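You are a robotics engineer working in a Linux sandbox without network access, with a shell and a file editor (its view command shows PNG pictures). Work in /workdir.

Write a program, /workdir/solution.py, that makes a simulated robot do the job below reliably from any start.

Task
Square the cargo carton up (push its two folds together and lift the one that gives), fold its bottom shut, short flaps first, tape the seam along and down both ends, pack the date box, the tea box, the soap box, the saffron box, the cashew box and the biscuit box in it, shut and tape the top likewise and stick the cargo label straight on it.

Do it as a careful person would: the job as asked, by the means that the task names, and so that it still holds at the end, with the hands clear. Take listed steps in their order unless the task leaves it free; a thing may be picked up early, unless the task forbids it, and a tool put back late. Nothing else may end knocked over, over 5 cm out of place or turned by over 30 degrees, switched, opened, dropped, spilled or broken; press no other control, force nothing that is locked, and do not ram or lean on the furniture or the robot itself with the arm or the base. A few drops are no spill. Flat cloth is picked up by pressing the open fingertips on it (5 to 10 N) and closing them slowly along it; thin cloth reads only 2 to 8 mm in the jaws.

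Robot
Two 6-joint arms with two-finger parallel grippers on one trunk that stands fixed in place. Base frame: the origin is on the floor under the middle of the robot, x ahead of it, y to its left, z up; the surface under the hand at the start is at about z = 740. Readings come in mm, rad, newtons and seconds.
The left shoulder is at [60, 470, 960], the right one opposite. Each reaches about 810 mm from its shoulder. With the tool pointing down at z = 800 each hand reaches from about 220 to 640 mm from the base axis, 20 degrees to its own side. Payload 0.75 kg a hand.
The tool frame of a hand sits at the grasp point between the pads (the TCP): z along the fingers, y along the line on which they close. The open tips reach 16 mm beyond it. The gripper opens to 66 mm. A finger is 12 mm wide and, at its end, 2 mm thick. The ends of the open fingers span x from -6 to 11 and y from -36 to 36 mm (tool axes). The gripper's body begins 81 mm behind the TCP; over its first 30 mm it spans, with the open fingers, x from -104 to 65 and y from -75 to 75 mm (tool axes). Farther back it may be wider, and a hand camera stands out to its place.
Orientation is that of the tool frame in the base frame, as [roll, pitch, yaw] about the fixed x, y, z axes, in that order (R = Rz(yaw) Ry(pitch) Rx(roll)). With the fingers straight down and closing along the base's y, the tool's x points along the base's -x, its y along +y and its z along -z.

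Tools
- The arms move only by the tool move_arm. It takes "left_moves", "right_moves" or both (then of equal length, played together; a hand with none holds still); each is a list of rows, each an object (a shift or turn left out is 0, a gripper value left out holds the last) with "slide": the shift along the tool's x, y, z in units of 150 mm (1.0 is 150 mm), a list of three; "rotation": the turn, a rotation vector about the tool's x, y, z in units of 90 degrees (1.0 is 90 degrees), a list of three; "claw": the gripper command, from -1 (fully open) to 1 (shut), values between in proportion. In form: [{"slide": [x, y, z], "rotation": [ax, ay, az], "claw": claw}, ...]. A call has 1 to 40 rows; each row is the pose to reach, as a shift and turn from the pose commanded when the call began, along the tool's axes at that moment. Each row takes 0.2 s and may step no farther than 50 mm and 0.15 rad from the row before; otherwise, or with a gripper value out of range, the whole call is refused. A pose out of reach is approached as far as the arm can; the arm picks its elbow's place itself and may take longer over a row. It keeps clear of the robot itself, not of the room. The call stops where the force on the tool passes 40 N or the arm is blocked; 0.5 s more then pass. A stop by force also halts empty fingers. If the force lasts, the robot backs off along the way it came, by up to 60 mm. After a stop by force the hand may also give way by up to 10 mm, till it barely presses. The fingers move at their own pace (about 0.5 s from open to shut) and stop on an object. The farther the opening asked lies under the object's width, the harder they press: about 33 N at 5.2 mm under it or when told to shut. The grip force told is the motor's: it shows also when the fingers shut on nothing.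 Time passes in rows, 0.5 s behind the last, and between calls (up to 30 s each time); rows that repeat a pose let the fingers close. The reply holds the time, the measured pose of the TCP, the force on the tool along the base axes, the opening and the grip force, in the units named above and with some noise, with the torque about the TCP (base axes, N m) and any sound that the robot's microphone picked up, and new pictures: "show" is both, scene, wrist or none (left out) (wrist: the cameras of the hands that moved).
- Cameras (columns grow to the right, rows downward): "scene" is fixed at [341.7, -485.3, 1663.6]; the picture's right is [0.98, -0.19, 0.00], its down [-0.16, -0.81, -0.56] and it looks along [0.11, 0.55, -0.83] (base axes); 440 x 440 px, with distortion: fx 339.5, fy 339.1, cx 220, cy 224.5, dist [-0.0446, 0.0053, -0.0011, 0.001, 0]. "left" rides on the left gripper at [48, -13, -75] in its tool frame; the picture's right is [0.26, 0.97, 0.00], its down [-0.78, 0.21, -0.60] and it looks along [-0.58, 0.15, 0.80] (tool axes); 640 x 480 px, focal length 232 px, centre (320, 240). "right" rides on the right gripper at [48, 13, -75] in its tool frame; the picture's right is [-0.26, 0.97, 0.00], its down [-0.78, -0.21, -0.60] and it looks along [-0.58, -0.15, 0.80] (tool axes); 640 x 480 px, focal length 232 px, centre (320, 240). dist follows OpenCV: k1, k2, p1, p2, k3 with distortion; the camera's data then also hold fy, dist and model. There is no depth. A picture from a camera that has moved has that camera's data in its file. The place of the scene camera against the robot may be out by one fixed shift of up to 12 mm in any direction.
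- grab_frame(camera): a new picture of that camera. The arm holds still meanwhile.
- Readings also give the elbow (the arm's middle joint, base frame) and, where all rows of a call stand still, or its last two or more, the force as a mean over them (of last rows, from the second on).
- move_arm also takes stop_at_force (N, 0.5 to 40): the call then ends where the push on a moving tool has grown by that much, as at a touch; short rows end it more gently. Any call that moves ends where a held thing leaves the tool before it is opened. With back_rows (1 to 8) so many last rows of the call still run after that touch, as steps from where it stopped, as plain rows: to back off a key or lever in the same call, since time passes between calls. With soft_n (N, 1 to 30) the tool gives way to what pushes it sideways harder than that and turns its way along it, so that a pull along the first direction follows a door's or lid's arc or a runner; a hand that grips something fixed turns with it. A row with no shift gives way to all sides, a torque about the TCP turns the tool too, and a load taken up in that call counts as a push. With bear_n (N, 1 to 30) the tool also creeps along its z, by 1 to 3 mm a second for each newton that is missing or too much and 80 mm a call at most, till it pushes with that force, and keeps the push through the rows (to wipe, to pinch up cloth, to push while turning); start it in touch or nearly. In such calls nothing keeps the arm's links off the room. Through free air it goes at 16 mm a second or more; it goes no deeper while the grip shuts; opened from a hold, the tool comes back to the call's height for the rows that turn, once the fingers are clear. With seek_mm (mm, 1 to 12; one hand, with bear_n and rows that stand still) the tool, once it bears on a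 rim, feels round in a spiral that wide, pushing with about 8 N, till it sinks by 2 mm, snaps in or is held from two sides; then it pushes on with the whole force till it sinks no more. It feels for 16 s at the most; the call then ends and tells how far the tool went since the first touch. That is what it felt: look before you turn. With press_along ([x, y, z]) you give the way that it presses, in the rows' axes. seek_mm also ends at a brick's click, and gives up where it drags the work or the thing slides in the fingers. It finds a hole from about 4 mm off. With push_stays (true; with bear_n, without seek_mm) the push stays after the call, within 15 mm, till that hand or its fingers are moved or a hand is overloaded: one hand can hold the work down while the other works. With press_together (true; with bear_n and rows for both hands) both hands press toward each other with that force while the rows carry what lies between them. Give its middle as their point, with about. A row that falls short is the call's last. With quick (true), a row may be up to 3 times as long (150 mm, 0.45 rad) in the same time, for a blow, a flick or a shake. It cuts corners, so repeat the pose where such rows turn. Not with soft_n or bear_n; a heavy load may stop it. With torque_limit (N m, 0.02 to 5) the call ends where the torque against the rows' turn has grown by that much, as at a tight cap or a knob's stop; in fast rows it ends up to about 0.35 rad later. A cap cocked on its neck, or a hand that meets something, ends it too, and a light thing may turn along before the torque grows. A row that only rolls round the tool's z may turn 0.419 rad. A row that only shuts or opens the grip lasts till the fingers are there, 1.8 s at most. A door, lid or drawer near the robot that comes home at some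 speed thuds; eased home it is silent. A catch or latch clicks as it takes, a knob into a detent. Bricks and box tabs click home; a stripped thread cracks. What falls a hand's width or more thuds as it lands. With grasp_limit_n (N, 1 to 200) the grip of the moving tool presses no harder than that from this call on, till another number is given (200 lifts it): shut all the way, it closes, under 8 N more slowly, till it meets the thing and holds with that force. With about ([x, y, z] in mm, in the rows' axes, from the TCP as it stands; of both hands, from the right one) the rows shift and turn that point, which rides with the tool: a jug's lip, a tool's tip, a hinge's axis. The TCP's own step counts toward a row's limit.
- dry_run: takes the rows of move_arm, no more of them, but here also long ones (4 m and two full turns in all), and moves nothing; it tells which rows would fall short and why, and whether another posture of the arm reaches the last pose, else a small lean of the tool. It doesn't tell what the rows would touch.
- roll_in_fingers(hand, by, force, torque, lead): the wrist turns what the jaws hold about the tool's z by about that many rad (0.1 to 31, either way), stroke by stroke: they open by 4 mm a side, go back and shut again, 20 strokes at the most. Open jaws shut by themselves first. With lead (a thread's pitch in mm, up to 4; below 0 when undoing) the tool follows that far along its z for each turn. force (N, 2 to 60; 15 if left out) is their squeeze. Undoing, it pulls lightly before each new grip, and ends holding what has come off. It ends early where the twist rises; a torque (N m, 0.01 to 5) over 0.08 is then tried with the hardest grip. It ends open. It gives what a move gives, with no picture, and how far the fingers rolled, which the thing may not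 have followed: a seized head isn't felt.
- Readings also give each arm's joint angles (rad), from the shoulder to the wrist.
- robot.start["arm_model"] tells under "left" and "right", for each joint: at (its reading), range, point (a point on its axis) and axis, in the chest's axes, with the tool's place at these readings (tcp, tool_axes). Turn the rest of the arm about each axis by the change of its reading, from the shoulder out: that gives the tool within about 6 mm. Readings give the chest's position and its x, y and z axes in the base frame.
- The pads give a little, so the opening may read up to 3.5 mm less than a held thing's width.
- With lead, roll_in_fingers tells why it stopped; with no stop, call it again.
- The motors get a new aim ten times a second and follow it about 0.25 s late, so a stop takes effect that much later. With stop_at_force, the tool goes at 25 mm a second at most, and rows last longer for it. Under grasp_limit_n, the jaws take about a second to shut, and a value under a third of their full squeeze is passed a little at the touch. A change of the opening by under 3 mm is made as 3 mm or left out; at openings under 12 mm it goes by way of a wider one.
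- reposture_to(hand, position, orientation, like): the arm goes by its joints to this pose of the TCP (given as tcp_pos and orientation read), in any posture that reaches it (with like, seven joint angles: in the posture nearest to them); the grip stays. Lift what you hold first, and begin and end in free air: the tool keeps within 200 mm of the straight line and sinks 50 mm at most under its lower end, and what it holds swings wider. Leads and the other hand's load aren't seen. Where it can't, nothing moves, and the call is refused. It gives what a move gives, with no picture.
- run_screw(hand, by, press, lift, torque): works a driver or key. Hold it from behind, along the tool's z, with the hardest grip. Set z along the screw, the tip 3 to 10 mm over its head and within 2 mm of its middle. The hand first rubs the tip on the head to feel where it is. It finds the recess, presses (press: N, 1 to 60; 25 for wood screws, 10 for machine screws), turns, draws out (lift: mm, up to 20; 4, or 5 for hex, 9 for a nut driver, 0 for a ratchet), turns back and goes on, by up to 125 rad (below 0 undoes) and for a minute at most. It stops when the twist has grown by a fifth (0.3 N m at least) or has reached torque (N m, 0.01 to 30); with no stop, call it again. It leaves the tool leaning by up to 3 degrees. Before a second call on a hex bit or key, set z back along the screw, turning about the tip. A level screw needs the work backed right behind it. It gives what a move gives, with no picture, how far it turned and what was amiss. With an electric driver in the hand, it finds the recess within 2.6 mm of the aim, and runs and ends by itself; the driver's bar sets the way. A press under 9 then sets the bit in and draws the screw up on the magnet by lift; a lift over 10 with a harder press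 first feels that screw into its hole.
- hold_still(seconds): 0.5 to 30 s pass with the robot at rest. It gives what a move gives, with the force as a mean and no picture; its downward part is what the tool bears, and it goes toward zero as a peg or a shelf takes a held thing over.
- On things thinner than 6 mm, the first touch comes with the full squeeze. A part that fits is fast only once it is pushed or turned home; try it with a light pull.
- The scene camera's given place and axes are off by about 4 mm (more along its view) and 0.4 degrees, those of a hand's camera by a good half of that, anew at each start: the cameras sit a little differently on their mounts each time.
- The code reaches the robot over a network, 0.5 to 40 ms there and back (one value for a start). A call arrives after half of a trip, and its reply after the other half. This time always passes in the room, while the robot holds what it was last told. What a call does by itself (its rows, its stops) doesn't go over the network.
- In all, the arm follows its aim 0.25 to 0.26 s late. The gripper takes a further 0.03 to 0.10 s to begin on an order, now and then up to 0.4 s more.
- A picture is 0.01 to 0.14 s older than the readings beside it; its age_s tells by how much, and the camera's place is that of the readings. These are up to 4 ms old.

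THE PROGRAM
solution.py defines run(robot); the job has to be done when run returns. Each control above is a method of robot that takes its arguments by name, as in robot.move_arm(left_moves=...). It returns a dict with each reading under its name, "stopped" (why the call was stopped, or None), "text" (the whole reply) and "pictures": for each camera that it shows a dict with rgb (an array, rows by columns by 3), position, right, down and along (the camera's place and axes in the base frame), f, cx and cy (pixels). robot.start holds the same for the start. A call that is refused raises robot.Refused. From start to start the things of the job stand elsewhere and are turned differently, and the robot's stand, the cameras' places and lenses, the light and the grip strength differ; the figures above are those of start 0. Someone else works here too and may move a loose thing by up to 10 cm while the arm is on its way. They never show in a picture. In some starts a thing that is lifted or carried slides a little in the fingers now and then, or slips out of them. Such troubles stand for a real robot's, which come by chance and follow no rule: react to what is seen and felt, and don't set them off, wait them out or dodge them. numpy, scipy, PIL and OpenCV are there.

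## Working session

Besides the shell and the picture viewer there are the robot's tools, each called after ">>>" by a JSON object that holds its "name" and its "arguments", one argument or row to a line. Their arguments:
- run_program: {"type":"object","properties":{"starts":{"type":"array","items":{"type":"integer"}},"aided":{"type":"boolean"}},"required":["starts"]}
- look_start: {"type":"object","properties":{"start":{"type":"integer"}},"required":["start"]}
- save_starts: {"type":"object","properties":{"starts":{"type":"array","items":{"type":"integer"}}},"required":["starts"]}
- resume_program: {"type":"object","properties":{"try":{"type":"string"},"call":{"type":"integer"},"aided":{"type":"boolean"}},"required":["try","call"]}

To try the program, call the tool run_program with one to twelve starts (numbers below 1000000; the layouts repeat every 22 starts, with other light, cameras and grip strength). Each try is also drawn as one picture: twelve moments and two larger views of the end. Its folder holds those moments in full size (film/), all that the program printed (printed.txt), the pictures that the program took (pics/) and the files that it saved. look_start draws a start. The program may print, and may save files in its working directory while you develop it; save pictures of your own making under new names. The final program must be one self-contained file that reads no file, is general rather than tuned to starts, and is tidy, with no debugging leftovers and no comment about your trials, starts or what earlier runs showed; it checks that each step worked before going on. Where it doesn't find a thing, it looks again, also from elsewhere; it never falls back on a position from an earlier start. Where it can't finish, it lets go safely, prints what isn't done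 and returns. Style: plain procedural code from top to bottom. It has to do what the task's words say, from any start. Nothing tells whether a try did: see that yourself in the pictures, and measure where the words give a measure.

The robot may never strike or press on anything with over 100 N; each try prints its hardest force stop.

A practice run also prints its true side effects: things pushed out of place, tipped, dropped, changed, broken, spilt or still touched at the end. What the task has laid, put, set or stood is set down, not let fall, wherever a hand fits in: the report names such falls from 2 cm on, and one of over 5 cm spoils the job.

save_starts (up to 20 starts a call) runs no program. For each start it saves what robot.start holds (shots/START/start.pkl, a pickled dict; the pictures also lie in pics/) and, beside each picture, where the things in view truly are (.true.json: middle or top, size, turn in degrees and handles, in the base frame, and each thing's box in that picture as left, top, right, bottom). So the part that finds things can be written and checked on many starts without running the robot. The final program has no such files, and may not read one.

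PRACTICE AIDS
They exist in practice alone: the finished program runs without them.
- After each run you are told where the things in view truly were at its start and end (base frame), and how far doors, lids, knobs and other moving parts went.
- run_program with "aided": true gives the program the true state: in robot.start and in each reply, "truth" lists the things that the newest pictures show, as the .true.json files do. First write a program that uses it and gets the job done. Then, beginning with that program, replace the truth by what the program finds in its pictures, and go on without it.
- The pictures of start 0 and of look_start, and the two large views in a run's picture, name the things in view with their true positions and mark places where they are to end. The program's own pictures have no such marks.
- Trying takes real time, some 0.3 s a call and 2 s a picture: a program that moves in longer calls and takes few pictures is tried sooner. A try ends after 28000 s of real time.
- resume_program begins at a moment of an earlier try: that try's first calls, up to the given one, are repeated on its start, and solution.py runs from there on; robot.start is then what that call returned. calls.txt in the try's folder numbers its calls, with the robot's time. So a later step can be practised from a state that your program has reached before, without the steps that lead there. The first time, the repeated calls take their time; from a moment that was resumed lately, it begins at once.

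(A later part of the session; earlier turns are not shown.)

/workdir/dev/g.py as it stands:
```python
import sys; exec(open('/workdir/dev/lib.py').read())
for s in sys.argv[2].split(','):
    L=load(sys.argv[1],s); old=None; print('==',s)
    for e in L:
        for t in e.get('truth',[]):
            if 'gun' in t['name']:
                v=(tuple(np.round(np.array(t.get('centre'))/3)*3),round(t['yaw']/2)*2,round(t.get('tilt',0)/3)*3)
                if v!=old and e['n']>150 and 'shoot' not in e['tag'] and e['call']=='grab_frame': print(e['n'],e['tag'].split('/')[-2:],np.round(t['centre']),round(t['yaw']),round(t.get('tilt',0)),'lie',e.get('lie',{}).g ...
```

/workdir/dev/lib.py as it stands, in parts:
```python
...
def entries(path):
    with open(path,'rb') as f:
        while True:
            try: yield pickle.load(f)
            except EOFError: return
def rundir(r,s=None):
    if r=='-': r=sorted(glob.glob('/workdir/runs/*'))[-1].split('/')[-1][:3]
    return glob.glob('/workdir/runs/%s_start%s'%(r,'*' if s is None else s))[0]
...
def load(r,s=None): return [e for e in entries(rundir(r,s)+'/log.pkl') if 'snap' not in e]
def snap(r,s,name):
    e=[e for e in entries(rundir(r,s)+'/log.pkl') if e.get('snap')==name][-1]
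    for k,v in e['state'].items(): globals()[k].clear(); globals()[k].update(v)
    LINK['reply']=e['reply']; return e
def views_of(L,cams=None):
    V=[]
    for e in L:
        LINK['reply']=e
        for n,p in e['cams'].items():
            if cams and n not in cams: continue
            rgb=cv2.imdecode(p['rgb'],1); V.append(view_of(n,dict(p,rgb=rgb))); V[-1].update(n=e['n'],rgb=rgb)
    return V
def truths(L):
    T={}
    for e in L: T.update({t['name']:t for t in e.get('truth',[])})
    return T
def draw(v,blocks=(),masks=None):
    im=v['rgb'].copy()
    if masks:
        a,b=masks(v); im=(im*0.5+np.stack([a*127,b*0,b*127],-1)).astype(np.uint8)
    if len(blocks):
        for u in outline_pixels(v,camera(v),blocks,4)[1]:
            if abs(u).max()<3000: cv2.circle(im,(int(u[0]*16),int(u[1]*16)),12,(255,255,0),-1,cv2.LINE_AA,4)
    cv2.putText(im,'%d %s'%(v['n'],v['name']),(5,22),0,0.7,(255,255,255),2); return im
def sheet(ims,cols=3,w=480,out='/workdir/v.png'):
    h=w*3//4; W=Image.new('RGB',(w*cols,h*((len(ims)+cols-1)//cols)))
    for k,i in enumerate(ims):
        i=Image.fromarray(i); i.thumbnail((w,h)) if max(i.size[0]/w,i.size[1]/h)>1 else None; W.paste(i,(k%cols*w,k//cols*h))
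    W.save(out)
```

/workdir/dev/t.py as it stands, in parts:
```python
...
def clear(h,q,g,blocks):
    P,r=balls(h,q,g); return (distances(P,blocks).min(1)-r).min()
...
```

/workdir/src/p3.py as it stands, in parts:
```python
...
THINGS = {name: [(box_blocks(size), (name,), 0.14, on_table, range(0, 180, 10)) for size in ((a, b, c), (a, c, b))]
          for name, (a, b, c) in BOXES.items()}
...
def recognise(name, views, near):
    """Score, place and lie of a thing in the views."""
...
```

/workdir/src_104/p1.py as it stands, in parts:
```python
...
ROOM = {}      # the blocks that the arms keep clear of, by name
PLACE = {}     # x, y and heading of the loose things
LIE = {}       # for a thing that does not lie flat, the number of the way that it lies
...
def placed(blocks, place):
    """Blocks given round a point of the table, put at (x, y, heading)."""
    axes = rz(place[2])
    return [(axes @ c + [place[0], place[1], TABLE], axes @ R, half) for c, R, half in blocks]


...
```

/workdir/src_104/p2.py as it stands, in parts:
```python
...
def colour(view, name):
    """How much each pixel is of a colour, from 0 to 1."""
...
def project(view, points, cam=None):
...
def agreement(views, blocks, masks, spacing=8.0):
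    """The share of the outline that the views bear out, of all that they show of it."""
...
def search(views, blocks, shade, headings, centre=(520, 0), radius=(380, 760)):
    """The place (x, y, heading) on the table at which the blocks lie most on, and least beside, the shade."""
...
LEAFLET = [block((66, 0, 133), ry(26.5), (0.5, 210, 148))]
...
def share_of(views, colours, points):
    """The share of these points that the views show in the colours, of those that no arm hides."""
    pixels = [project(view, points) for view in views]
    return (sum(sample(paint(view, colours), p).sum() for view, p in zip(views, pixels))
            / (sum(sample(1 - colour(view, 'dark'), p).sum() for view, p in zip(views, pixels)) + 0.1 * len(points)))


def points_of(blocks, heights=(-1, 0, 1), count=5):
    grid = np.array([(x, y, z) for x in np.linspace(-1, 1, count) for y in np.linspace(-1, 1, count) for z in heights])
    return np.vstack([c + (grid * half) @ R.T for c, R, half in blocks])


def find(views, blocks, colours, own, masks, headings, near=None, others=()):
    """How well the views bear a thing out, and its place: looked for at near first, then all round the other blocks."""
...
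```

```bash
cd /workdir && cat > /tmp/a.py <<'E'
exec(open('/workdir/dev/lib.py').read())
L=load('105',128)
T=truths(L); print(T['cashew box'])
snap('105',128,'end')
print({k:np.round(v) for k,v in PLACE.items()}, LIE)
V=views_of([e for e in L if e['n']>=40])
t=T['cashew box']; pl=np.r_[t['centre'][:2],t['yaw']]
ims=[]
for v in V:
    bl=placed(THINGS['cashew'][0][0],pl)
    px=project(v,np.array([bl[0][0]]))[0]
    if 0<px[0]<v['rgb'].shape[1] and 0<px[1]<v['rgb'].shape[0]:
        a=agreement([v],bl,on_table,5.0); s=share_of([v],('cashew',),points_of(bl,(0,1),12))
        x,y=px.astype(int); 
        print(v['n'],v['name'],px,'agree %.2f share %.2f'%(a,s),'hue %.0f sat %.2f light %.0f'%(np.median(v['hue'][y-4:y+5,x-4:x+5]),np.median(v['sat'][y-4:y+5,x-4:x+5]),np.median(v['light'][y-4:y+5,x-4:x+5])))
        ims.append(draw(v,bl))
sheet(ims[:9])
E
python3 /tmp/a.py
```

```text
{'name': 'cashew box', 'centre': [619.0, 306.0, 759.0], 'size': [85.0, 50.0, 38.0], 'yaw': 99.0, 'tilt': 0, 'foot_top_z': [740.0, 778.0]}
{'carton': array([377.,  99.,   3.]), 'gun': array([ 511., -356.,   87.]), 'label': array([ 285., -285.,  -11.]), 'date': array([325., 337.,  96.]), 'tea': array([607., 442.,  64.]), 'soap': array([304., 452.,  27.]), 'saffron': array([505., 344., 106.])} {'gun': 0, 'label': 0, 'date': 0, 'tea': 0, 'soap': 0, 'saffron': 0, 'cashew': 0}
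40 left [217.2 319.2] agree 0.68 share 0.58 hue 83 sat 1.22 light 183
42 left [245.  213.3] agree 0.66 share 0.64 hue 82 sat 1.16 light 176
44 left [256.7  95.3] agree 0.72 share 0.61 hue 82 sat 1.07 light 189
51 scene [119.5 258.3] agree 0.87 share 0.66 hue 82 sat 1.10 light 185
56 left [220.  319.9] agree 0.68 share 0.60 hue 82 sat 1.17 light 185
58 left [244.5 211.9] agree 0.70 share 0.66 hue 82 sat 1.07 light 163
60 left [256.3  95.4] agree 0.68 share 0.59 hue 82 sat 1.08 light 189
61 scene [119.5 258.3] agree 0.87 share 0.66 hue 82 sat 1.10 light 184
63 left [424.9 243.8] agree 0.70 share 0.27 hue 116 sat 0.07 light 24
69 left [234.9  73.7] agree 0.85 share 0.63 hue 80 sat 0.84 light 159
70 scene [119.5 258.3] agree 0.87 share 0.66 hue 82 sat 1.10 light 188
72 left [292.6 126.8] agree 0.40 share 0.57 hue 82 sat 1.12 light 189
74 left [134.  303.1] agree 0.12 share 0.25 hue 119 sat 0.03 light 42
76 left [154.1 191.4] agree 0.12 share 0.28 hue 120 sat 0.13 light 31
78 left [144.1  63.5] agree 0.47 share 0.60 hue 82 sat 1.11 light 187
79 scene [119.5 258.3] agree 0.87 share 0.66 hue 81 sat 1.10 light 182
```

View /workdir/v.png

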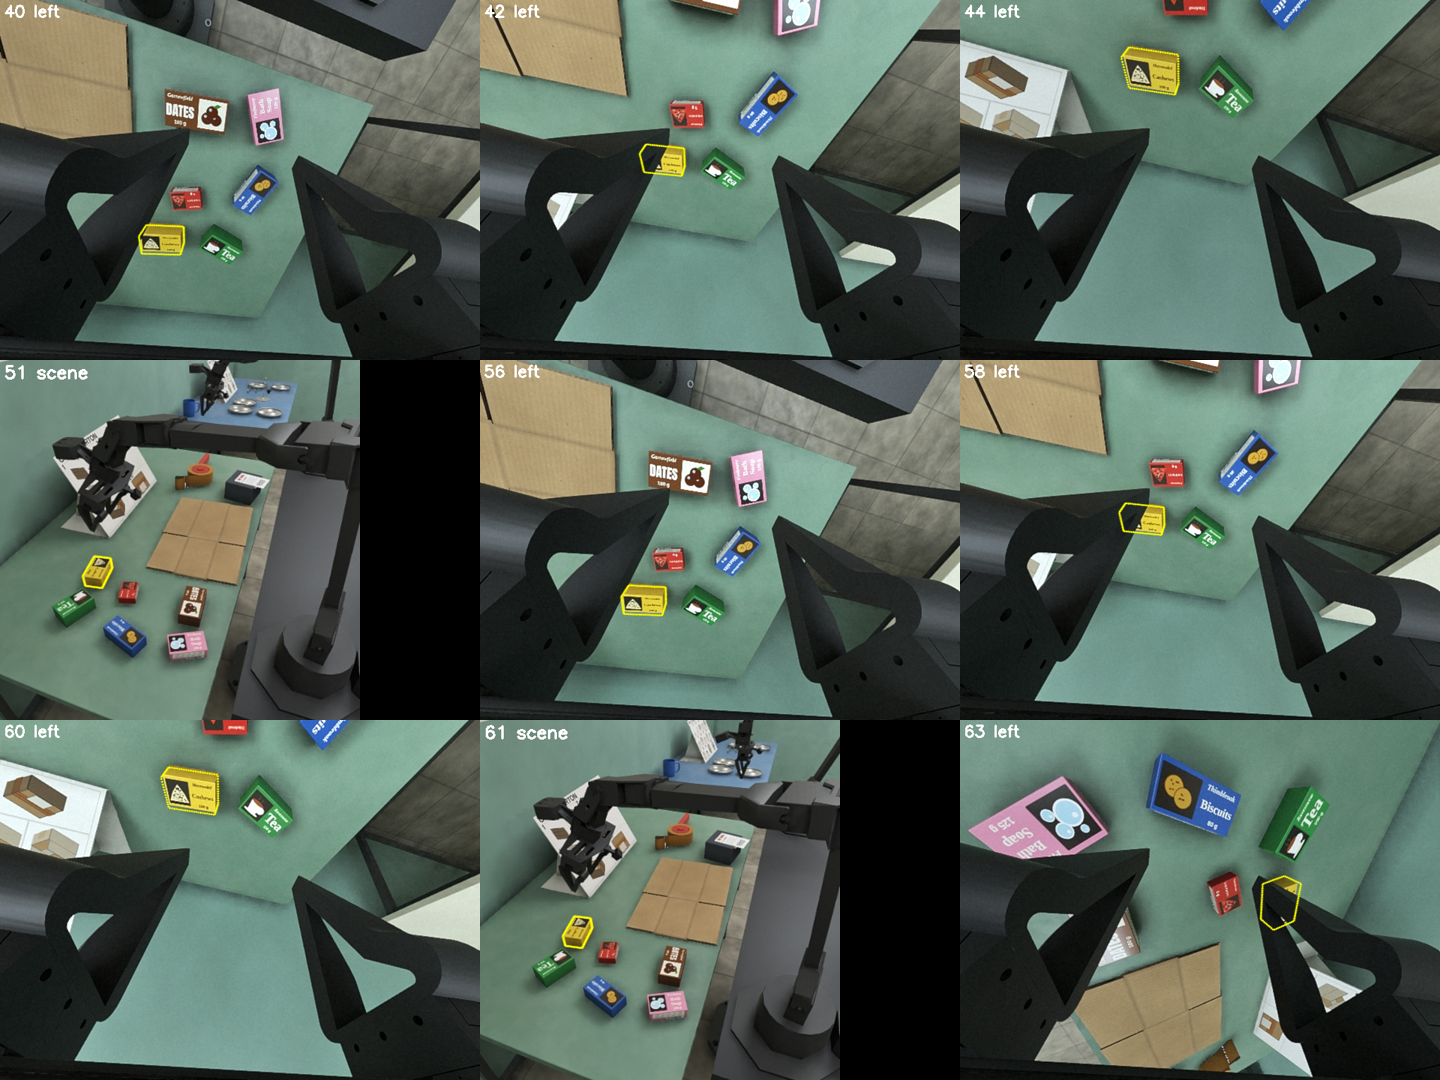

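```bash
cd /workdir && cat > /tmp/a.py <<'E'
exec(open('/workdir/dev/lib.py').read())
L=load('105',128)
snap('105',128,'end')
V=views_of([e for e in L if 40<=e['n']<=51])
print(ROOM['leaflet'])
sc,pl=find(V,*THINGS['leaflet'][0]); print('leaflet',sc,pl)
print('with',recognise('cashew',V,None))
del ROOM['leaflet']
print('without',recognise('cashew',V,None))
sheet([draw(v,placed(LEAFLET,pl),white_on_table) for v in V])
E
python3 /tmp/a.py; grep -n leaflet src/p*.py | cut -c1-150
```

```text
[(array([900.,   0., 740.]), array([[1., 0., 0.],
       [0., 1., 0.],
       [0., 0., 1.]]), array([240., 340., 270.]))]
leaflet 0.2675926 [ 164.2 -651.5    4.2]
with (np.float32(0.2864771), array([446.8, 478.6, 157.9]), 0)
without (np.float32(0.9517135), array([615.1, 306.3,  98.8]), 0)
src/p3.py:10:THINGS['leaflet'] = [(LEAFLET, ('white',), 0.14, white_on_table, range(-40, 41, 5))]
src/p3.py:135:    ROOM['leaflet'] = [block((900, 0, TABLE), np.eye(3), (240, 340, 270))]
src/p3.py:138:    score, place = find(views, *THINGS['leaflet'][0])
src/p3.py:140:        note_place('leaflet', place)
```

View /workdir/v.png

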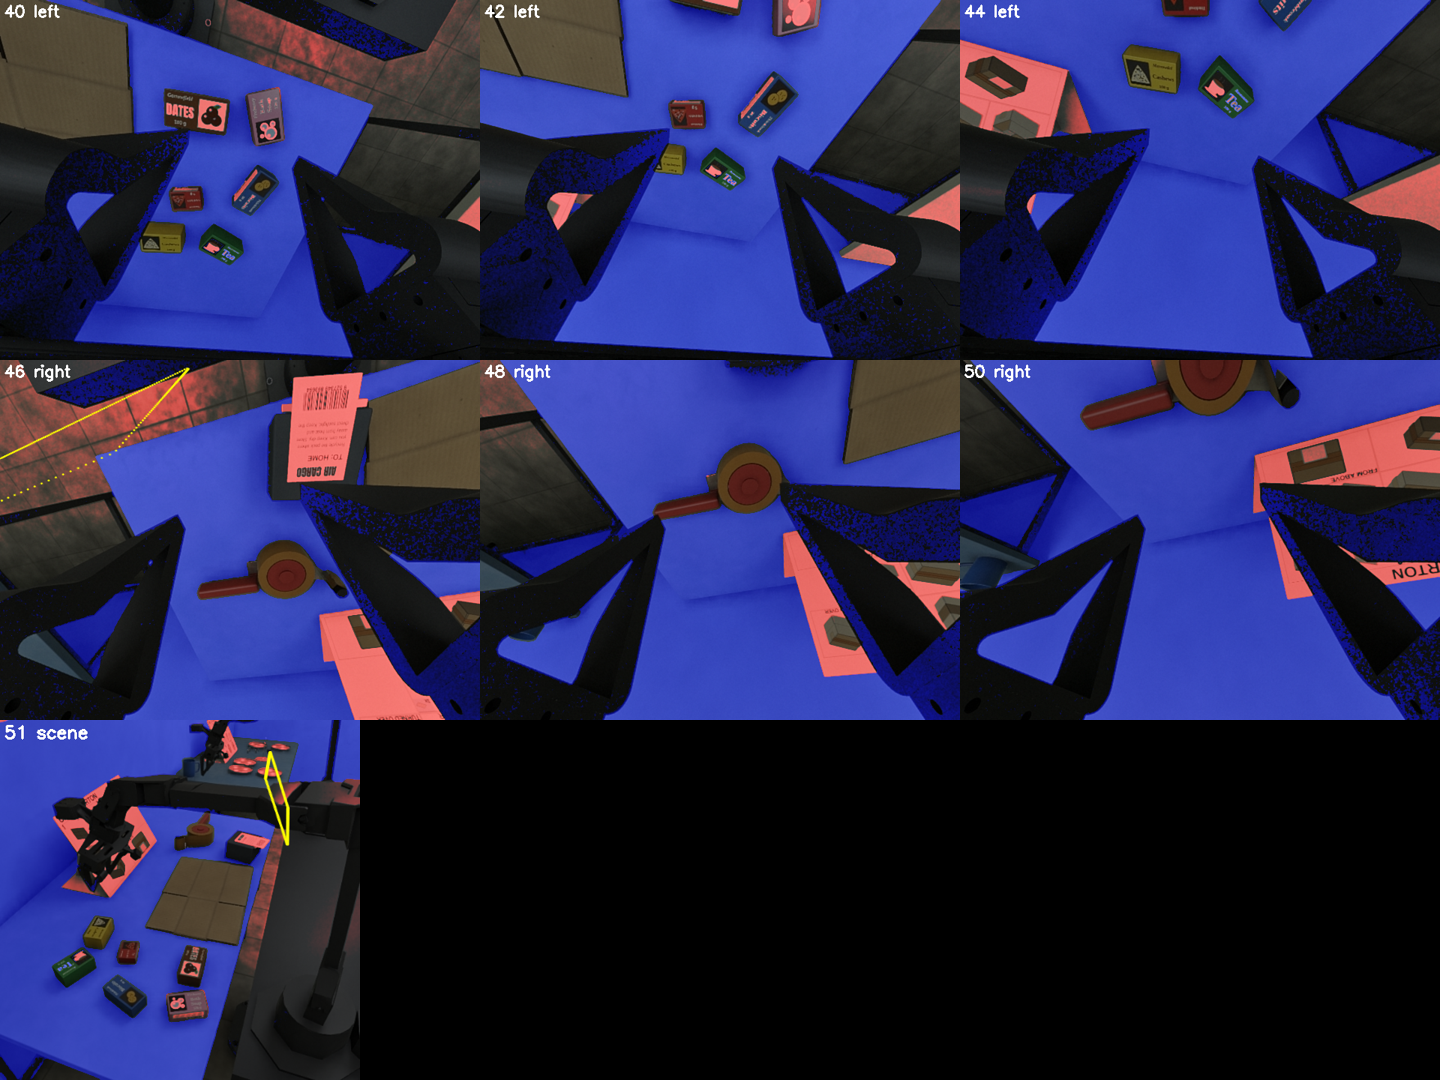

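```bash
cd /workdir && cat > /tmp/a.py <<'E'
exec(open('/workdir/dev/lib.py').read())
from multiprocessing import Pool
def one(f):
    try:
        S=[e for e in entries(f) if 'snap' in e]
    except Exception as x: return f,'err'
    for e in S:
        if e['snap']!='survey':
            return f,(e['snap'],e['state']['PLACE'].get('leaflet'))
    return f,None
fs=sorted(glob.glob('/workdir/runs/*/log.pkl')); print(len(fs), os.cpu_count())
with Pool(4) as p:
    seen=set()
    for f,r in p.map(one,fs[::-1]):
        s=f.split('/')[-2]; 
        if r is None or r=='err' or r[0]!='square' and r[0]!='end': continue
        k=s.split('start')[1]
        if k in seen: continue
        seen.add(k); print(s,None if r[1] is None else np.round(r[1]),end=' | ')
E
python3 /tmp/a.py; df -h /workdir | tail -1; free -g | head -2
```

```text
142 2
105_start88 [750.   8.   6.] | 105_start80 [687.  56.  -6.] | 105_start142 [661.  32.   0.] | 105_start137 [659.  67.  -1.] | 105_start135 None | 105_start128 None | 105_start110 [749.   6.   6.] | 105_start104 [707.  48.   2.] | 104_start149 [739.  59.   0.] | 104_start148 [706.  48.   3.] | 104_start147 None | 104_start146 [688.  58.  -7.] | 104_start145 [735.  53.   1.] | 104_start144 [622. -27.  -2.] | 104_start143 [637.  40.  -3.] | 104_start141 [742.  60.   1.] | 104_start140 [741.  54.   0.] | 104_start139 [648.  45.  -0.] | 104_start138 [638.  55.   0.] | 099_start121 None | 094_start81 [635.  59.   1.] | 092_start90 [647. 154.  -2.] | 091_start78 [621. -28.  -1.] | 091_start77 [637.  40.  -3.] | 091_start75 [742.  60.   1.] | 091_start73 [648.  45.  -0.] | 091_start72 [639.  57.  -0.] | 091_start70 [681.  54.  -1.] | 091_start68 [647. 153.  -2.] | 091_start67 [670.  56.  14.] | 090_start57 [736.  53.   1.] | 089_start55 [639.  41.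  -4.] | 089_start53 [741.  57.   1.] | 088_start33 [638.  41.  -4.] | 087_start7 [649.  45.  -0.] | 087_start19 [686. -32.  13.] | 087_start12 [623. -26.  -2.] | 085_start5 [656.  67.  -1.] | 085_start2 [646. 153.  -2.] | 084_start8 [740.  56.   0.] | 084_start3 [634.  52.   1.] | 084_start14 [689.  58.  -6.] | 082_start1 [674.  43.  14.] | /dev/vda        252G  6.5G   75G   8% /
               total        used        free      shared  buff/cache   available
Mem:               3           0           0           0           3           3
```

```bash
cd /workdir && cat > /tmp/a.py <<'E'
exec(open('/workdir/dev/lib.py').read())
from multiprocessing import Pool
def one(rs):
    r,s=rs
    L=[]
    for e in entries(rundir(r,s)+'/log.pkl'):
        if 'snap' in e:
            if e['snap']!='survey':
                for k,v in e['state'].items(): globals()[k].clear(); globals()[k].update(v)
                break
        else: L.append(e)
    n0=[e['n'] for e in L if 'sweep' in e['tag']][0]
    V=views_of([e for e in L if n0<=e['n']<=n0+12 and e['cams']])[:7]
    old=find(V,*THINGS['leaflet'][0])
    back=search(V, LEAFLET, lambda view: colour(view, 'white'), range(-40, 41, 5), (720, 0), (160, 450))
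    new=find(V,*THINGS['leaflet'][0],back)
    return '%s %s old %.2f %s new %.2f %s'%(r,s,old[0],np.round(old[1]),new[0],np.round(new[1]))
with Pool(2) as p:
    for x in p.map(one,[('105',135),('105',128),('104',147),('099',121),('105',88),('104',144),('092',90),('091',67),('087',19),('105',80)]): print(x)
E
python3 /tmp/a.py; for s in 142 135 110 88; do echo "## $s"; grep -E 'drag|locate|!!|NEED|==|DROP|drop' runs/105_start$s/out.txt | cut -c1-160 | tail -14; done
```

```text
## 142
90 == shut1 194 s
129 == tape1 287 s
129 drag gun [ 582.8 -357.    99.9] [ 562.8 -357.    99.9]
134 locate gun [ 582.8 -357.6   99.6] off 1 err [-5.7  1.9 -0.4] calls 2
143 locate gun [ 575.  -358.3   97.8] off 12 err [-5.3  1.8 -0.2] calls 2
143 drag gun [ 575.  -358.3   97.8] [ 575.  -358.3   76.8]
148 locate gun [ 574.4 -358.5   97.8] off 1 err [-5.9  1.6 -0.2] calls 2
157 locate gun [ 573.4 -356.8   78.5] off 3 err [-4.1  2.8 -0.5] calls 2
162 locate gun [ 573.7 -356.8   78.5] off 0 err [-3.9  2.8 -0.5] calls 2
171 !! lay_tape/travel/emulate:2164 None heard: thud
173 !! DROP lay_tape/travel/emulate:2165 21 29 [ 599.8 -291.2 1093. ]
173 NEED tape_seam/lay_tape/need:2063 the tape gun slipped
207 NEED locate/locate/need:2063 the gun is nowhere to be seen
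213 == end 514 s, cpu 135
## 135
0 == survey 0 s
70 locate tea [236.6 527.2  -3.2] off inf err [1.  0.6 2.8] calls 18
70 == square 128 s
70 drag carton [366.6 136.6  -0.1] [480. 150.   0.]
105 == stand 211 s
121 == shut1 243 s
159 == tape1 336 s
164 locate gun [ 518.6 -333.3   79.8] off 1 err [ 1.9  3.4 -0.2] calls 2
173 !! lay_tape/travel/emulate:2164 None heard: thud
175 !! DROP lay_tape/travel/emulate:2165 27 31 [ 537.8 -193.4 1212.1]
175 NEED tape_seam/lay_tape/need:2063 the tape gun slipped
205 NEED locate/locate/need:2063 the gun is nowhere to be seen
211 == end 481 s, cpu 95
## 110
52 drag carton [433.6 103.   16.9] [460.  90.  12.]
64 locate carton [460.5  88.4  12.9] off 2 err [ 26.9 -14.6  -4.1] calls 0
87 == stand 180 s
102 == shut1 208 s
142 == tape1 301 s
142 drag gun [ 716.6 -356.1   92. ] [ 656.6 -356.1   92. ]
151 locate gun [ 670.6 -357.    84.5] off 16 err [-4.7  4.  -0.5] calls 0
151 drag gun [ 670.6 -357.    84.5] [ 630.6 -357.    84.5]
160 locate gun [ 633.2 -357.8   78.9] off 6 err [-3.7  4.4 -0.1] calls 0
169 !! tape_seam/take_gun:1533 stopped in row 10 (right hand): the held thing left the tool; the commanded pose is now the measured one 
202 locate gun [ 705.  -380.9   79.3] off inf err [21.1 -3.6 -2.7] calls 27
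202 drag gun [ 705.  -380.9   79.3] [ 788.6 -396.6   79.3]
232 NEED locate/locate/need:2063 the gun is nowhere to be seen
238 == end 569 s, cpu 177
## 88
161 locate gun [ 667.  -360.3   64.9] off 13 err [-3.1  2.3 -0.1] calls 0
172 !! lay_tape/travel/emulate:2164 None heard: thud
174 !! DROP lay_tape/travel/emulate:2165 17 30 [ 633.9 -321.3 1048.3]
174 NEED tape_seam/lay_tape/need:2063 the tape gun slipped
190 locate gun [ 612.6 -509.   174. ] off inf err [-1.2 49.  -0. ] calls 9
208 drag gun [ 612.6 -509.   174. ] [ 612.6 -389.   174. ]
220 locate gun [ 618.8 -539.8  169.1] off 32 err [ 0.7 49.4 -0.9] calls 9
220 drag gun [ 618.8 -539.8  169.1] [ 638.8 -439.8  169.1]
232 locate gun [ 622.2 -541.8  168. ] off 4 err [ 5.1 50.1 -1. ] calls 9
248 locate gun [ 639.5 -442.2  168.3] off 3 err [ 3.4 49.2 -1.7] calls 9
248 drag gun [ 639.5 -442.2  168.3] [ 639.5 -442.2  117.3]
251 locate gun [ 641.3 -443.4  168.7] off 2 err [ 5.2 48.8 -1.3] calls 0
252 NEED drag/drag/need:2063 a pose is out of reach
258 == end 668 s, cpu 267multiprocessing.pool.RemoteTraceback: 
"""
Traceback (most recent call last):
  File "/tmp/a.py", line 12, in one
    n0=[e['n'] for e in L if 'sweep' in e['tag']][0]
       ~~~~~~~~~~~~~~~~~~~~~~~~~~~~~~~~~~~~~~~~~~^^^
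IndexError: list index out of range
"""

The above exception was the direct cause of the following exception:

Traceback (most recent call last):
  File "/tmp/a.py", line 19, in <module>
    for x in p.map(one,[('105',135),('105',128),('104',147),('099',121),('105',88),('104',144),('092',90),('091',67),('087',19),('105',80)]): print(x)
             ~~~~~^^^^^^^^^^^^^^^^^^^^^^^^^^^^^^^^^^^^^^^^^^^^^^^^^^^^^^^^^^^^^^^^^^^^^^^^^^^^^^^^^^^^^^^^^^^^^^^^^^^^^^^^^^^^^^^^^^^^^^^^^^
IndexError: list index out of range
```

```bash
cd /workdir && cat src/p6.py; cat dev/x2.py; cat /tmp/plan.py
```

```text
# ---------------------------------------------------------------- taping

HANGING = tilted(0, 52, 180).T                             # the gun's axes in the tool, once it hangs in the jaws
ON_SEAM = np.array([[-1.0, 0, 0], [0, 0, 1], [0, 1, 0]])   # its axes in the carton's, with the handle level
GUN_BALLS = [(230, -35, 0, 28), (200, -10, 0, 35), (125, 26, 0, 60), (40, 0, 0, 20), (-50, 0, 0, 20)]
ON_EDGE = 1                                                # its number among the ways that the gun may lie
END, TAIL = 135.5, 52                                      # where the roller's middle is on an end wall; how far down it goes


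def on_handle(x):
    """A point of the lying gun's handle, from the point of the table under its hub."""
    return GUN_LIES[LIE['gun']][0] @ ([x, 0, 0] - HUB) + 27 * UP


def gun_grasp(place, lift=0, back=0):
    return at(beside(place, *on_handle(35) + lift * UP), tilted(place[2], 42, 180), (0, 0, back))


def rolling_over(place):
    """The poses that roll a gun which lies upside down about its hub till it tips, and the one that is clear of it then."""
    turns = [rz(place[2]) @ ry(np.interp(angle, [0, 60], [10, 32])) @ rx(angle) for angle in range(0, 131, 10)]
    poses = [at(beside(place, 0, 0, 64) + axes @ [-87, HUB[1], -6], axes @ HANGING.T) for axes in turns]
    return poses + [moved(poses[-1], -125 * poses[-1][1][:, 2])]


def gun_path(place):
    return [gun_grasp(place, 50, 40), gun_grasp(place)] + (rolling_over(place)[::2] if LIE['gun'] else [gun_grasp(place, 150)])


def gun_grasp_cost(place, margin=0):
    """How badly the gun's place suits the right arm, even if it should lie farther off by margin."""
    place = place + np.r_[margin * unit(place[:2] - SHOULDER['right'][:2]), 0]
    near_edge = max(0, SHOULDER['right'][1] - 30 - place[1])
    return lack_of_room('right', gun_path(place), 44, ('gun', 'table')) + crowding(blocks_of('gun', place), 15, 'gun') + near_edge


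def slide_gun(goal):
    """One stroke towards a place: tip the gun over if it stands on edge, else drag its hub there, else swing its handle round."""
    place = PLACE['gun']
    if LIE['gun'] == ON_EDGE:
        drag('gun', np.r_[beside(place, 0, -85, 0)[:2], place[2]], {'right': (0, 48, 58)}, 0, 0, 65)
    elif norm(goal[:2] - place[:2]) > 18:
        drag('gun', np.r_[goal[:2], place[2]], {'right': (0, 0, 54)}, 10, 56)
    else:
        angle = np.clip(wrap(goal[2] - place[2]), -45, 45)
        side = math.copysign(1, angle)
        drag('gun', place + [0, 0, angle + 6 * side], {'right': on_handle(-35) + [0, 28 * side, 0]}, 0, 0)


def roll_gun_over(place):
    *arc, clear = rolling_over(place)
    carry('right', weight=3.0, lever=HANGING @ [65, -10, 0])
    glide('right', *arc, moved(arc[-1], -6 * UP), step=6)
    carry('right')
    grip('right', 66)
    glide('right', clear, step=6)
    draw_back('right')
    note_place('gun', place)
    locate('gun', 'right', shoot('scene', 'right'))


def see_gun():
    """Measure with the hand's own camera how the gun lies in the jaws. Tells whether it is there."""
    point, axes, _ = pose_of('right')

    def lie(values):
        own = turn(values[:3]) @ HANGING
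        return own @ [-38, 0, 6] + values[3:], own

    def model(values):
        handle, own = lie(values)
        return [(point + axes @ (handle + own @ c), axes @ own @ R, half) for c, R, half in HANDLE + HUB_FACE]

    views = shoot('right')
    guess = GUN.get('values', np.zeros(6)) * [0, 1, 0, 1, 0, 1]
    GUN['values'] = fit(views, model, guess, [1.5, 8, 1.5, 8, 1.5, 8], red_on_rest, (50, 25, 10, 4), 4.0)
    handle, own = lie(GUN['values'])
    GUN.update(roller=handle + own @ ROLLER, axes=own)
    carry('right', [(*(handle + own @ ball[:3]), ball[3]) for ball in GUN_BALLS], 4.0, handle + own @ [100, 10, 0], GUN['roller'])
    return gap_of('right') > 8 and agreement(views, model(GUN['values']), red_on_rest, 4.0) > 0.4


def take_gun():
    """Take the gun by its handle, after sliding or turning it if it lies too far off or the wrong way."""
    for _ in range(20):
        place = goal = PLACE['gun']
        if LIE['gun'] != ON_EDGE and gun_grasp_cost(place) > 6:
            goal = better_place('gun', place, lambda goal: gun_grasp_cost(goal, 15), range(-180, 180, 15))
        if LIE['gun'] == ON_EDGE or norm(goal - place):
            slide_gun(goal)
            continue
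        if not come_over('gun', {'right': gun_path(place)}, 44):
            continue
        place = PLACE['gun']
        glide('right', gun_grasp(place, 22, 20), free=True)
        glide('right', gun_grasp(place, 4), step=8, free=True)
        settle('right')
        grip('right', 0, grasp_limit_n=200)
        if gap_of('right') > 12 and LIE['gun']:
            roll_gun_over(place)
            continue
        if gap_of('right') > 12:
            ARM['right']['taken'] = aim_of('right')
            carry('right', [(0, 0, 0, 1)], 4.0, HANGING @ [65, 10, 0])
            glide('right', gun_grasp(place, 24), step=5)
            glide('right', gun_grasp(place, 150))
            GUN.clear()
            if see_gun():
                del ROOM['gun']
                return
            if gap_of('right') > 8:
                glide('right', gun_grasp(place, 4), step=8)
            carry('right')
        grip('right', 44)
        glide('right', moved(aim_of('right'), 20 * (UP - aim_of('right')[1][:, 2])), gun_grasp(place, 150, 40), free=True)
    need(False, 'the tape gun cannot be picked up')


def put_gun_down():
    """Lay the gun as near to its first place as the arm can take it up again, or find it if it falls. Tells whether it got there."""
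    place = PLACE['gun at first']
    if gun_grasp_cost(place) > 6:
        place = better_place('gun', place, lambda goal: gun_grasp_cost(goal, 10), (0,))
    shift = GUN['roller'] - GUN['axes'] @ (ROLLER - [38, 0, -6])
    down = [at(pose[0], pose[1], shift) for pose in (gun_grasp(place, lift) for lift in (120, 45, 4))]
    held = gap_of('right') > 8 and travel('right', *down) and glide('right', down[1])
    carry('right')
    if held:
        glide('right', down[2], step=5)
        grip('right', 44)
        glide('right', *[moved(down[2], lift * UP - back * down[2][1][:, 2]) for lift, back in ((21, 20), (86, 40))], free=True)
    else:
        grip('right', 44)
        wait(2)
    point, axes, _ = pose_of('right')
    note_place('gun', place if held else np.r_[(point + axes @ HANGING @ (HUB - [38, 0, -6]))[:2], heading(axes @ HANGING)])
    locate('gun', 'right', shoot('scene', 'right'))
    return norm(PLACE['gun'][:2] - place[:2]) < 100


def roller_pose(x, z, slope, along=0, down=0, y=0):
    """The gun with its roller at x, y, z from the middle of the top, pushing along the seam and down."""
    axes = CARTON['axes'] @ ry(-slope) @ ON_SEAM @ GUN['axes'].T
    return at(on_top(x, y, z), axes, GUN['roller'], CARTON['axes'] @ [along, 0, -down])


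def roll(*points, step=6):
    need(glide('right', *[roller_pose(*point) for point in points], step=step), 'the tape gun was held up')
    point, axes, _ = pose_of('right')
    return (point + axes @ GUN['roller'] - on_top(0, 0, 0)) @ CARTON['axes']


def across_seam(z, down=0):
    """The left hand's open fingertips on both long flaps."""
    return at(on_top(88, 0, z), lean(35, 0, 180), (4, 0, 16), -down * UP)


def beside_seam(z, down=0):
    return at(on_top(10, -58, z), lean(15, -32), TIP, -down * UP)


def lay_tape():
    """Roll up the far end, along the seam and down the near end while the left hand holds the carton."""
    whole = [(-165, 25, 78), (-150, -TAIL, 82), (-END, 20, 78), (0, 12, 78), (102, 12, 76), (104, 12, 38), (END, -TAIL, 38), (160, -76, 70)]
    travel('left', across_seam(75), across_seam(0), gap=66)
    need(travel('right', *[roller_pose(*point) for point in whole]) and see_gun(), 'the tape gun slipped')
    see_carton()
    glide('left', across_seam(50), free=True)
    glide('left', across_seam(42), across_seam(34, 14), across_seam(0, 20), across_seam(0, 24), step=6)
    need(missed('left') < 15, 'the long flaps cannot be pressed shut')
    note_carton(upper=(90,) * 4)
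    glide('right', roller_pose(-160, -TAIL + 2, 80), roller_pose(-150, -TAIL, 80), step=8, free=True)
    see_carton()
    x = roll((-END, -TAIL, 82), (-END, -TAIL, 82, 9))[0]
    need(abs(x + 128) < 17, 'the roller does not meet the far end')
    roll((x, -TAIL, 82, 9), (x, -5, 72, 9))
    roll((x, 2, 72, 9), (x, 12, 75, 4), (x + 3, 22, 78), (x + 26, 22, 78), step=4)
    need(see_gun(), 'the tape gun slipped')
    z = roll((x + 27, 14, 78), (x + 27, 14, 78, 0, 9))[2]
    need(abs(z - 13) < 12, 'the roller does not meet the top')
    roll((x + 35, z, 78, 3, 9), (15, z, 80, 3, 9))
    glide('left', across_seam(3), across_seam(20), at(on_top(150, -60, 70), across_seam(0)[1]), step=10, free=True)
    travel('left', moved(beside_seam(60), CARTON['axes'] @ [-20, -72, 0]), beside_seam(0), gap=0)
    need(see_gun(), 'the tape gun slipped')
    z = roll((102, z, 76, 3, 9), (104, z - 2, 38, 2, 8))[2]
    glide('left', beside_seam(30), beside_seam(0), beside_seam(0, 20), step=10)
    roll((114, z + 2, 38, 4, 7), step=3)
    roll((118, z + 2, 38, 4), (140, z, 39, 3), (141, z - 18, 39, 2), step=4)
    x = roll((END, z - 20, 38), (END, z - 20, 38, -9), step=3)[0]
    need(abs(x - 124) < 16, 'the roller does not meet the near end')
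    roll((x, z - 12 - TAIL, 38, -9, 1), step=4)
    roll((x + 2, -TAIL, 48, -5), (x + 14, -60, 54, -2), (x + 20, -68, 58, -2), (x + 22, -74, 62, -2),
         (x + 24, -76, 70, -2), (x + 40, -74, 70))
    roll((175, -20, 75))
    glide('left', beside_seam(2), beside_seam(30), moved(beside_seam(70), CARTON['axes'] @ [10, -72, 0]), step=10, free=True)
    park('left')


def shows_tape(view, points):
    """Whether most of the points are in the tape's colour or, where it glares, lighter and redder than the bare card beside them."""
    bare = project(view, np.vstack([points + y * CARTON['axes'][:, 1] for y in (-48, 48)]))
    weights = sample(colour(view, 'card'), bare) + 1e-6
    hue, light = (np.average(sample(view[key], bare), weights=weights) for key in ('hue', 'light'))
    view['colours']['glare'] = ramp(np.abs(view['hue'] - hue + 11), 9, 7) * ramp(view['light'], 1.02 * light, 1.06 * light)
    return share_of([view], ('tape', 'glare') if weights.sum() > 4 else ('tape',), points) > 0.5


def tape_holds():
    """Whether the pictures show tape along the seam and down both ends; if not, it gets a second look from elsewhere."""
    near, far, above = [], [], []
    for y, z in ((70, 110), (10, 180)):
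        near += look('left', on_top(250, -y, z), on_top(100, 0, -10))
        far += look('right', on_top(-250, y, z), on_top(-100, 0, -10))
        see_carton()
        park('left')
        above += shoot('scene')
        strips = [(near + far + above, [on_top(x + dx, y, 0) for dx in range(0, 51, 10) for y in (-9, 9)]) for x in (-115, -55, 5, 65)]
        strips += [(views, [on_top(x, y, z) for z in (-12, -22, -32) for y in (-9, 0, 9)]) for views, x in ((near, 123.5), (far, -123.5))]
        if all(any(shows_tape(view, np.array(points)) for view in views) for views, points in strips):
            return True
    return False


def tape_seam():
    taped = False
    for _ in range(7):
        take_gun()
        try:
            if not taped:
                lay_tape()
        except RuntimeError as trouble:
            print('Taping is broken off, as %s.' % trouble)
            for hand in HANDS:
                draw_back(hand)
            park('left')
        laid_down = put_gun_down()
        taped = tape_holds()
        if taped and laid_down:
            return
    need(taped, 'the tape is not all along the seam and down both ends')


def return_gun():
    """Slide the gun back to where it lay at first, if it had to be pulled nearer."""
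    def off():
        return 100 * LIE['gun'] + max(norm(beside(PLACE['gun'], *spot) - beside(home, *spot)) for spot in ((0, 0, 0), -HUB))

    home = PLACE['gun at first']
    for _ in range(8):
        if off() > 28:
            slide_gun(home)
    need(off() < 42, 'the tape gun is not back in its place')


# emulated slips: DROPS = list of (text in where(), number of the occurrence)
DICE = {}
def emulate(hand, path):
    k = max(1, int(len(path) * DICE['d'].uniform(0.22, 0.95))); n = min(len(path), k + 3); held = ARM[hand]['held']; ARM[hand]['held'] = held[:0]
    play({hand: path[:n]}, {hand: ([None] * k + [66] * 3)[:n]}); grip(hand, 66); grip(hand, 0); ARM[hand]['held'] = held
    say('!! DROP', where(), k, len(path), path[k - 1][0]); resync(hand); return False
def due(hand):
    if 'd' not in DICE:
        DICE['d'] = np.random.default_rng(int(abs(LINK['robot'].start['right_tcp_pos'][0] * 1e3 + LINK['robot'].start['left_tcp_pos'][2] * 10))); DICE['plan'] = PLAN(DICE['d']); DICE['count'] = {}
    if not len(ARM[hand]['held']) or gap_of(hand) < 0.4: return False
    f = [x.name for x in traceback.extract_stack() if x.name in DICE['plan']]
    if not f: return False
    DICE['count'][f[-1]] = DICE['count'].get(f[-1], 0) + 1
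    return DICE['count'][f[-1]] in DICE['plan'][f[-1]]
_travel, _glide = travel, glide
def travel(hand, *poses, gap=None):
    if due(hand): return emulate(hand, route(hand, best_run(hand, poses)[1][0], gap_of(hand)))
    return _travel(hand, *poses, gap=gap)
def glide(hand, *poses, **k):
    if len(poses) == 9 and 'carry_by_flap' in where() and due(hand):
        st = [aim_of(hand)] + list(poses)
        return emulate(hand, [between(a, b, (i + 1) / n) for a, b in zip(st, st[1:]) for n in [steps_between(a, b, 10, 5.7)] for i in range(n)])
    return _glide(hand, *poses, **k)
PLAN=lambda d:{'lay_tape':[1,2]}; STOP='flip'
```

```bash
cd /workdir && sed -i "s/n0=\[e\['n'\] for e in L if 'sweep' in e\['tag'\]\]\[0\]/n0=[e['n'] for e in L if 'look' in e['tag']][0]/" /tmp/a.py && python3 /tmp/a.py 2>&1 | tail -12; python3 dev/g.py 105 142,135,110,88 | cut -c1-140
```

```text
The above exception was the direct cause of the following exception:

Traceback (most recent call last):
  File "/tmp/a.py", line 19, in <module>
    for x in p.map(one,[('105',135),('105',128),('104',147),('099',121),('105',88),('104',144),('092',90),('091',67),('087',19),('105',80)]): print(x)
             ~~~~~^^^^^^^^^^^^^^^^^^^^^^^^^^^^^^^^^^^^^^^^^^^^^^^^^^^^^^^^^^^^^^^^^^^^^^^^^^^^^^^^^^^^^^^^^^^^^^^^^^^^^^^^^^^^^^^^^^^^^^^^^^
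IndexError: list index out of range
== 142
154 ['drag', 'drag:1107'] [ 581. -390.  769.] 79 0 lie None
169 ['see_gun', 'see_gun:1501'] [ 578. -390.  903.] 79 15 lie None
182 ['look_at', 'look:606'] [ 575. -388.  767.] 133 175 lie None
184 ['sweep', 'look:606'] [ 574. -390.  767.] 133 176 lie None
186 ['sweep', 'look:606'] [ 573. -391.  767.] 133 175 lie None
188 ['sweep', 'look:606'] [ 573. -392.  767.] 132 176 lie None
189 ['locate', 'locate:967'] [ 572. -392.  767.] 132 175 lie None
191 ['look_at', 'look:606'] [ 571. -395.  767.] 132 176 lie None
200 ['look_at', 'look:606'] [ 566. -405.  767.] 130 176 lie None
202 ['sweep', 'look:606'] [ 564. -409.  767.] 130 176 lie None
204 ['sweep', 'look:606'] [ 563. -410.  767.] 130 175 lie None
206 ['sweep', 'look:606'] [ 563. -410.  767.] 129 175 lie None
207 ['locate', 'locate:967'] [ 565. -409.  767.] 129 176 lie None
== 135
161 ['take_gun', 'come_over:982'] [ 523. -371.  769.] 80 0 lie None
171 ['see_gun', 'see_gun:1501'] [ 523. -371.  904.] 80 14 lie None
184 ['sweep', 'look:606'] [ 629. -322.  767.] 152 176 lie None
== 110
151 ['drag', 'drag:1107'] [ 675. -389.  769.] 85 0 lie None
159 ['drag', 'drag:1107'] [ 634. -391.  769.] 79 0 lie None
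170 ['see_gun', 'see_gun:1501'] [ 693. -411.  786.] 82 90 lie None
== 88
151 ['drag', 'drag:1107'] [ 678. -391.  769.] 77 0 lie None
160 ['drag', 'drag:1107'] [ 657. -392.  769.] 65 0 lie None
170 ['see_gun', 'see_gun:1501'] [ 656. -392.  911.] 66 3 lie None
183 ['look_at', 'look:606'] [ 641. -512.  767.] 175 176 lie None
185 ['sweep', 'look:606'] [ 642. -516.  767.] 175 175 lie None
187 ['sweep', 'look:606'] [ 642. -518.  767.] 175 174 lie None
189 ['sweep', 'look:606'] [ 642. -518.  767.] 174 174 lie None
190 ['locate', 'locate:967'] [ 642. -516.  767.] 174 176 lie None
192 ['tape_holds', 'look:606'] [ 643. -522.  767.] 174 176 lie None
210 ['drag', 'come_over:982'] [ 647. -541.  767.] 171 176 lie None
213 ['look_at', 'look:606'] [ 648. -546.  767.] 170 176 lie None
215 ['sweep', 'look:606'] [ 649. -550.  767.] 170 176 lie None
217 ['sweep', 'look:606'] [ 649. -552.  767.] 170 174 lie None
220 ['locate', 'locate:967'] [ 649. -551.  767.] 170 176 lie None
222 ['drag', 'come_over:982'] [ 649. -553.  767.] 169 176 lie None
238 ['drag', 'drag:1107'] [ 668. -454.  769.] 170 180 lie None
```

```bash
cd /workdir && cat > /tmp/b.py <<'E'
exec(open('/workdir/dev/lib.py').read())
r,s,n0,n1=sys.argv[1],int(sys.argv[2]),int(sys.argv[3]),int(sys.argv[4])
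L=load(r,s); snap(r,s,'end')
ims=[]
for e in L:
    if n0<=e['n']<=n1 and e['cams']:
        t=[t for t in e.get('truth',[]) if 'gun' in t['name']]
        for v in views_of([e]):
            if not t: continue
            t0=t[0]; lie=0 if t0['tilt']<30 else 2 if t0['tilt']>150 else 1
            # centre of bounding box -> hub
            pl=np.r_[t0['centre'][:2],t0['yaw']]
            res=[find([v],*THINGS['gun'][k],pl) for k in range(3)]
            print(v['n'],v['name'],np.round(t0['centre']),round(t0['yaw']),round(t0['tilt']),'|',' '.join('%.2f %s'%(a,np.round(b)) for a,b in res))
            ims.append(draw(v,placed(THINGS['gun'][lie][0],res[lie][1])))
sheet(ims[:9])
E
python3 /tmp/b.py 105 142 180 200
```

```text
182 right [ 575. -388.  767.] 133 175 | 0.00 [ 505. -392.  133.] 0.01 [ 583. -395.  100.] 0.20 [ 547. -355.  133.]
184 right [ 574. -390.  767.] 133 176 | 0.09 [ 521. -424.  134.] 0.12 [ 525. -374.  126.] 0.71 [ 549. -363.  131.]
186 right [ 573. -391.  767.] 133 175 | 0.00 [ 514. -413.  135.] 0.03 [ 538. -366.  120.] 0.77 [ 551. -363.  131.]
188 right [ 573. -392.  767.] 132 176 | 0.00 [ 436. -714.  260.] 0.04 [ 565. -403.  131.] 0.73 [ 551. -362.  132.]
189 scene [ 572. -392.  767.] 132 175 | 0.05 [ 577. -415.  114.] 0.55 [ 589. -382.  118.] 0.48 [ 564. -366.  130.]
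191 right [ 571. -395.  767.] 132 176 | 0.00 [ 520. -623.  120.] 0.02 [ 561. -401.  131.] 0.23 [ 549. -366.  131.]
200 right [ 566. -405.  767.] 130 176 | 0.00 [ 317. -441.  240.] 0.24 [ 587. -396.  111.] 0.63 [ 546. -374.  131.]
```

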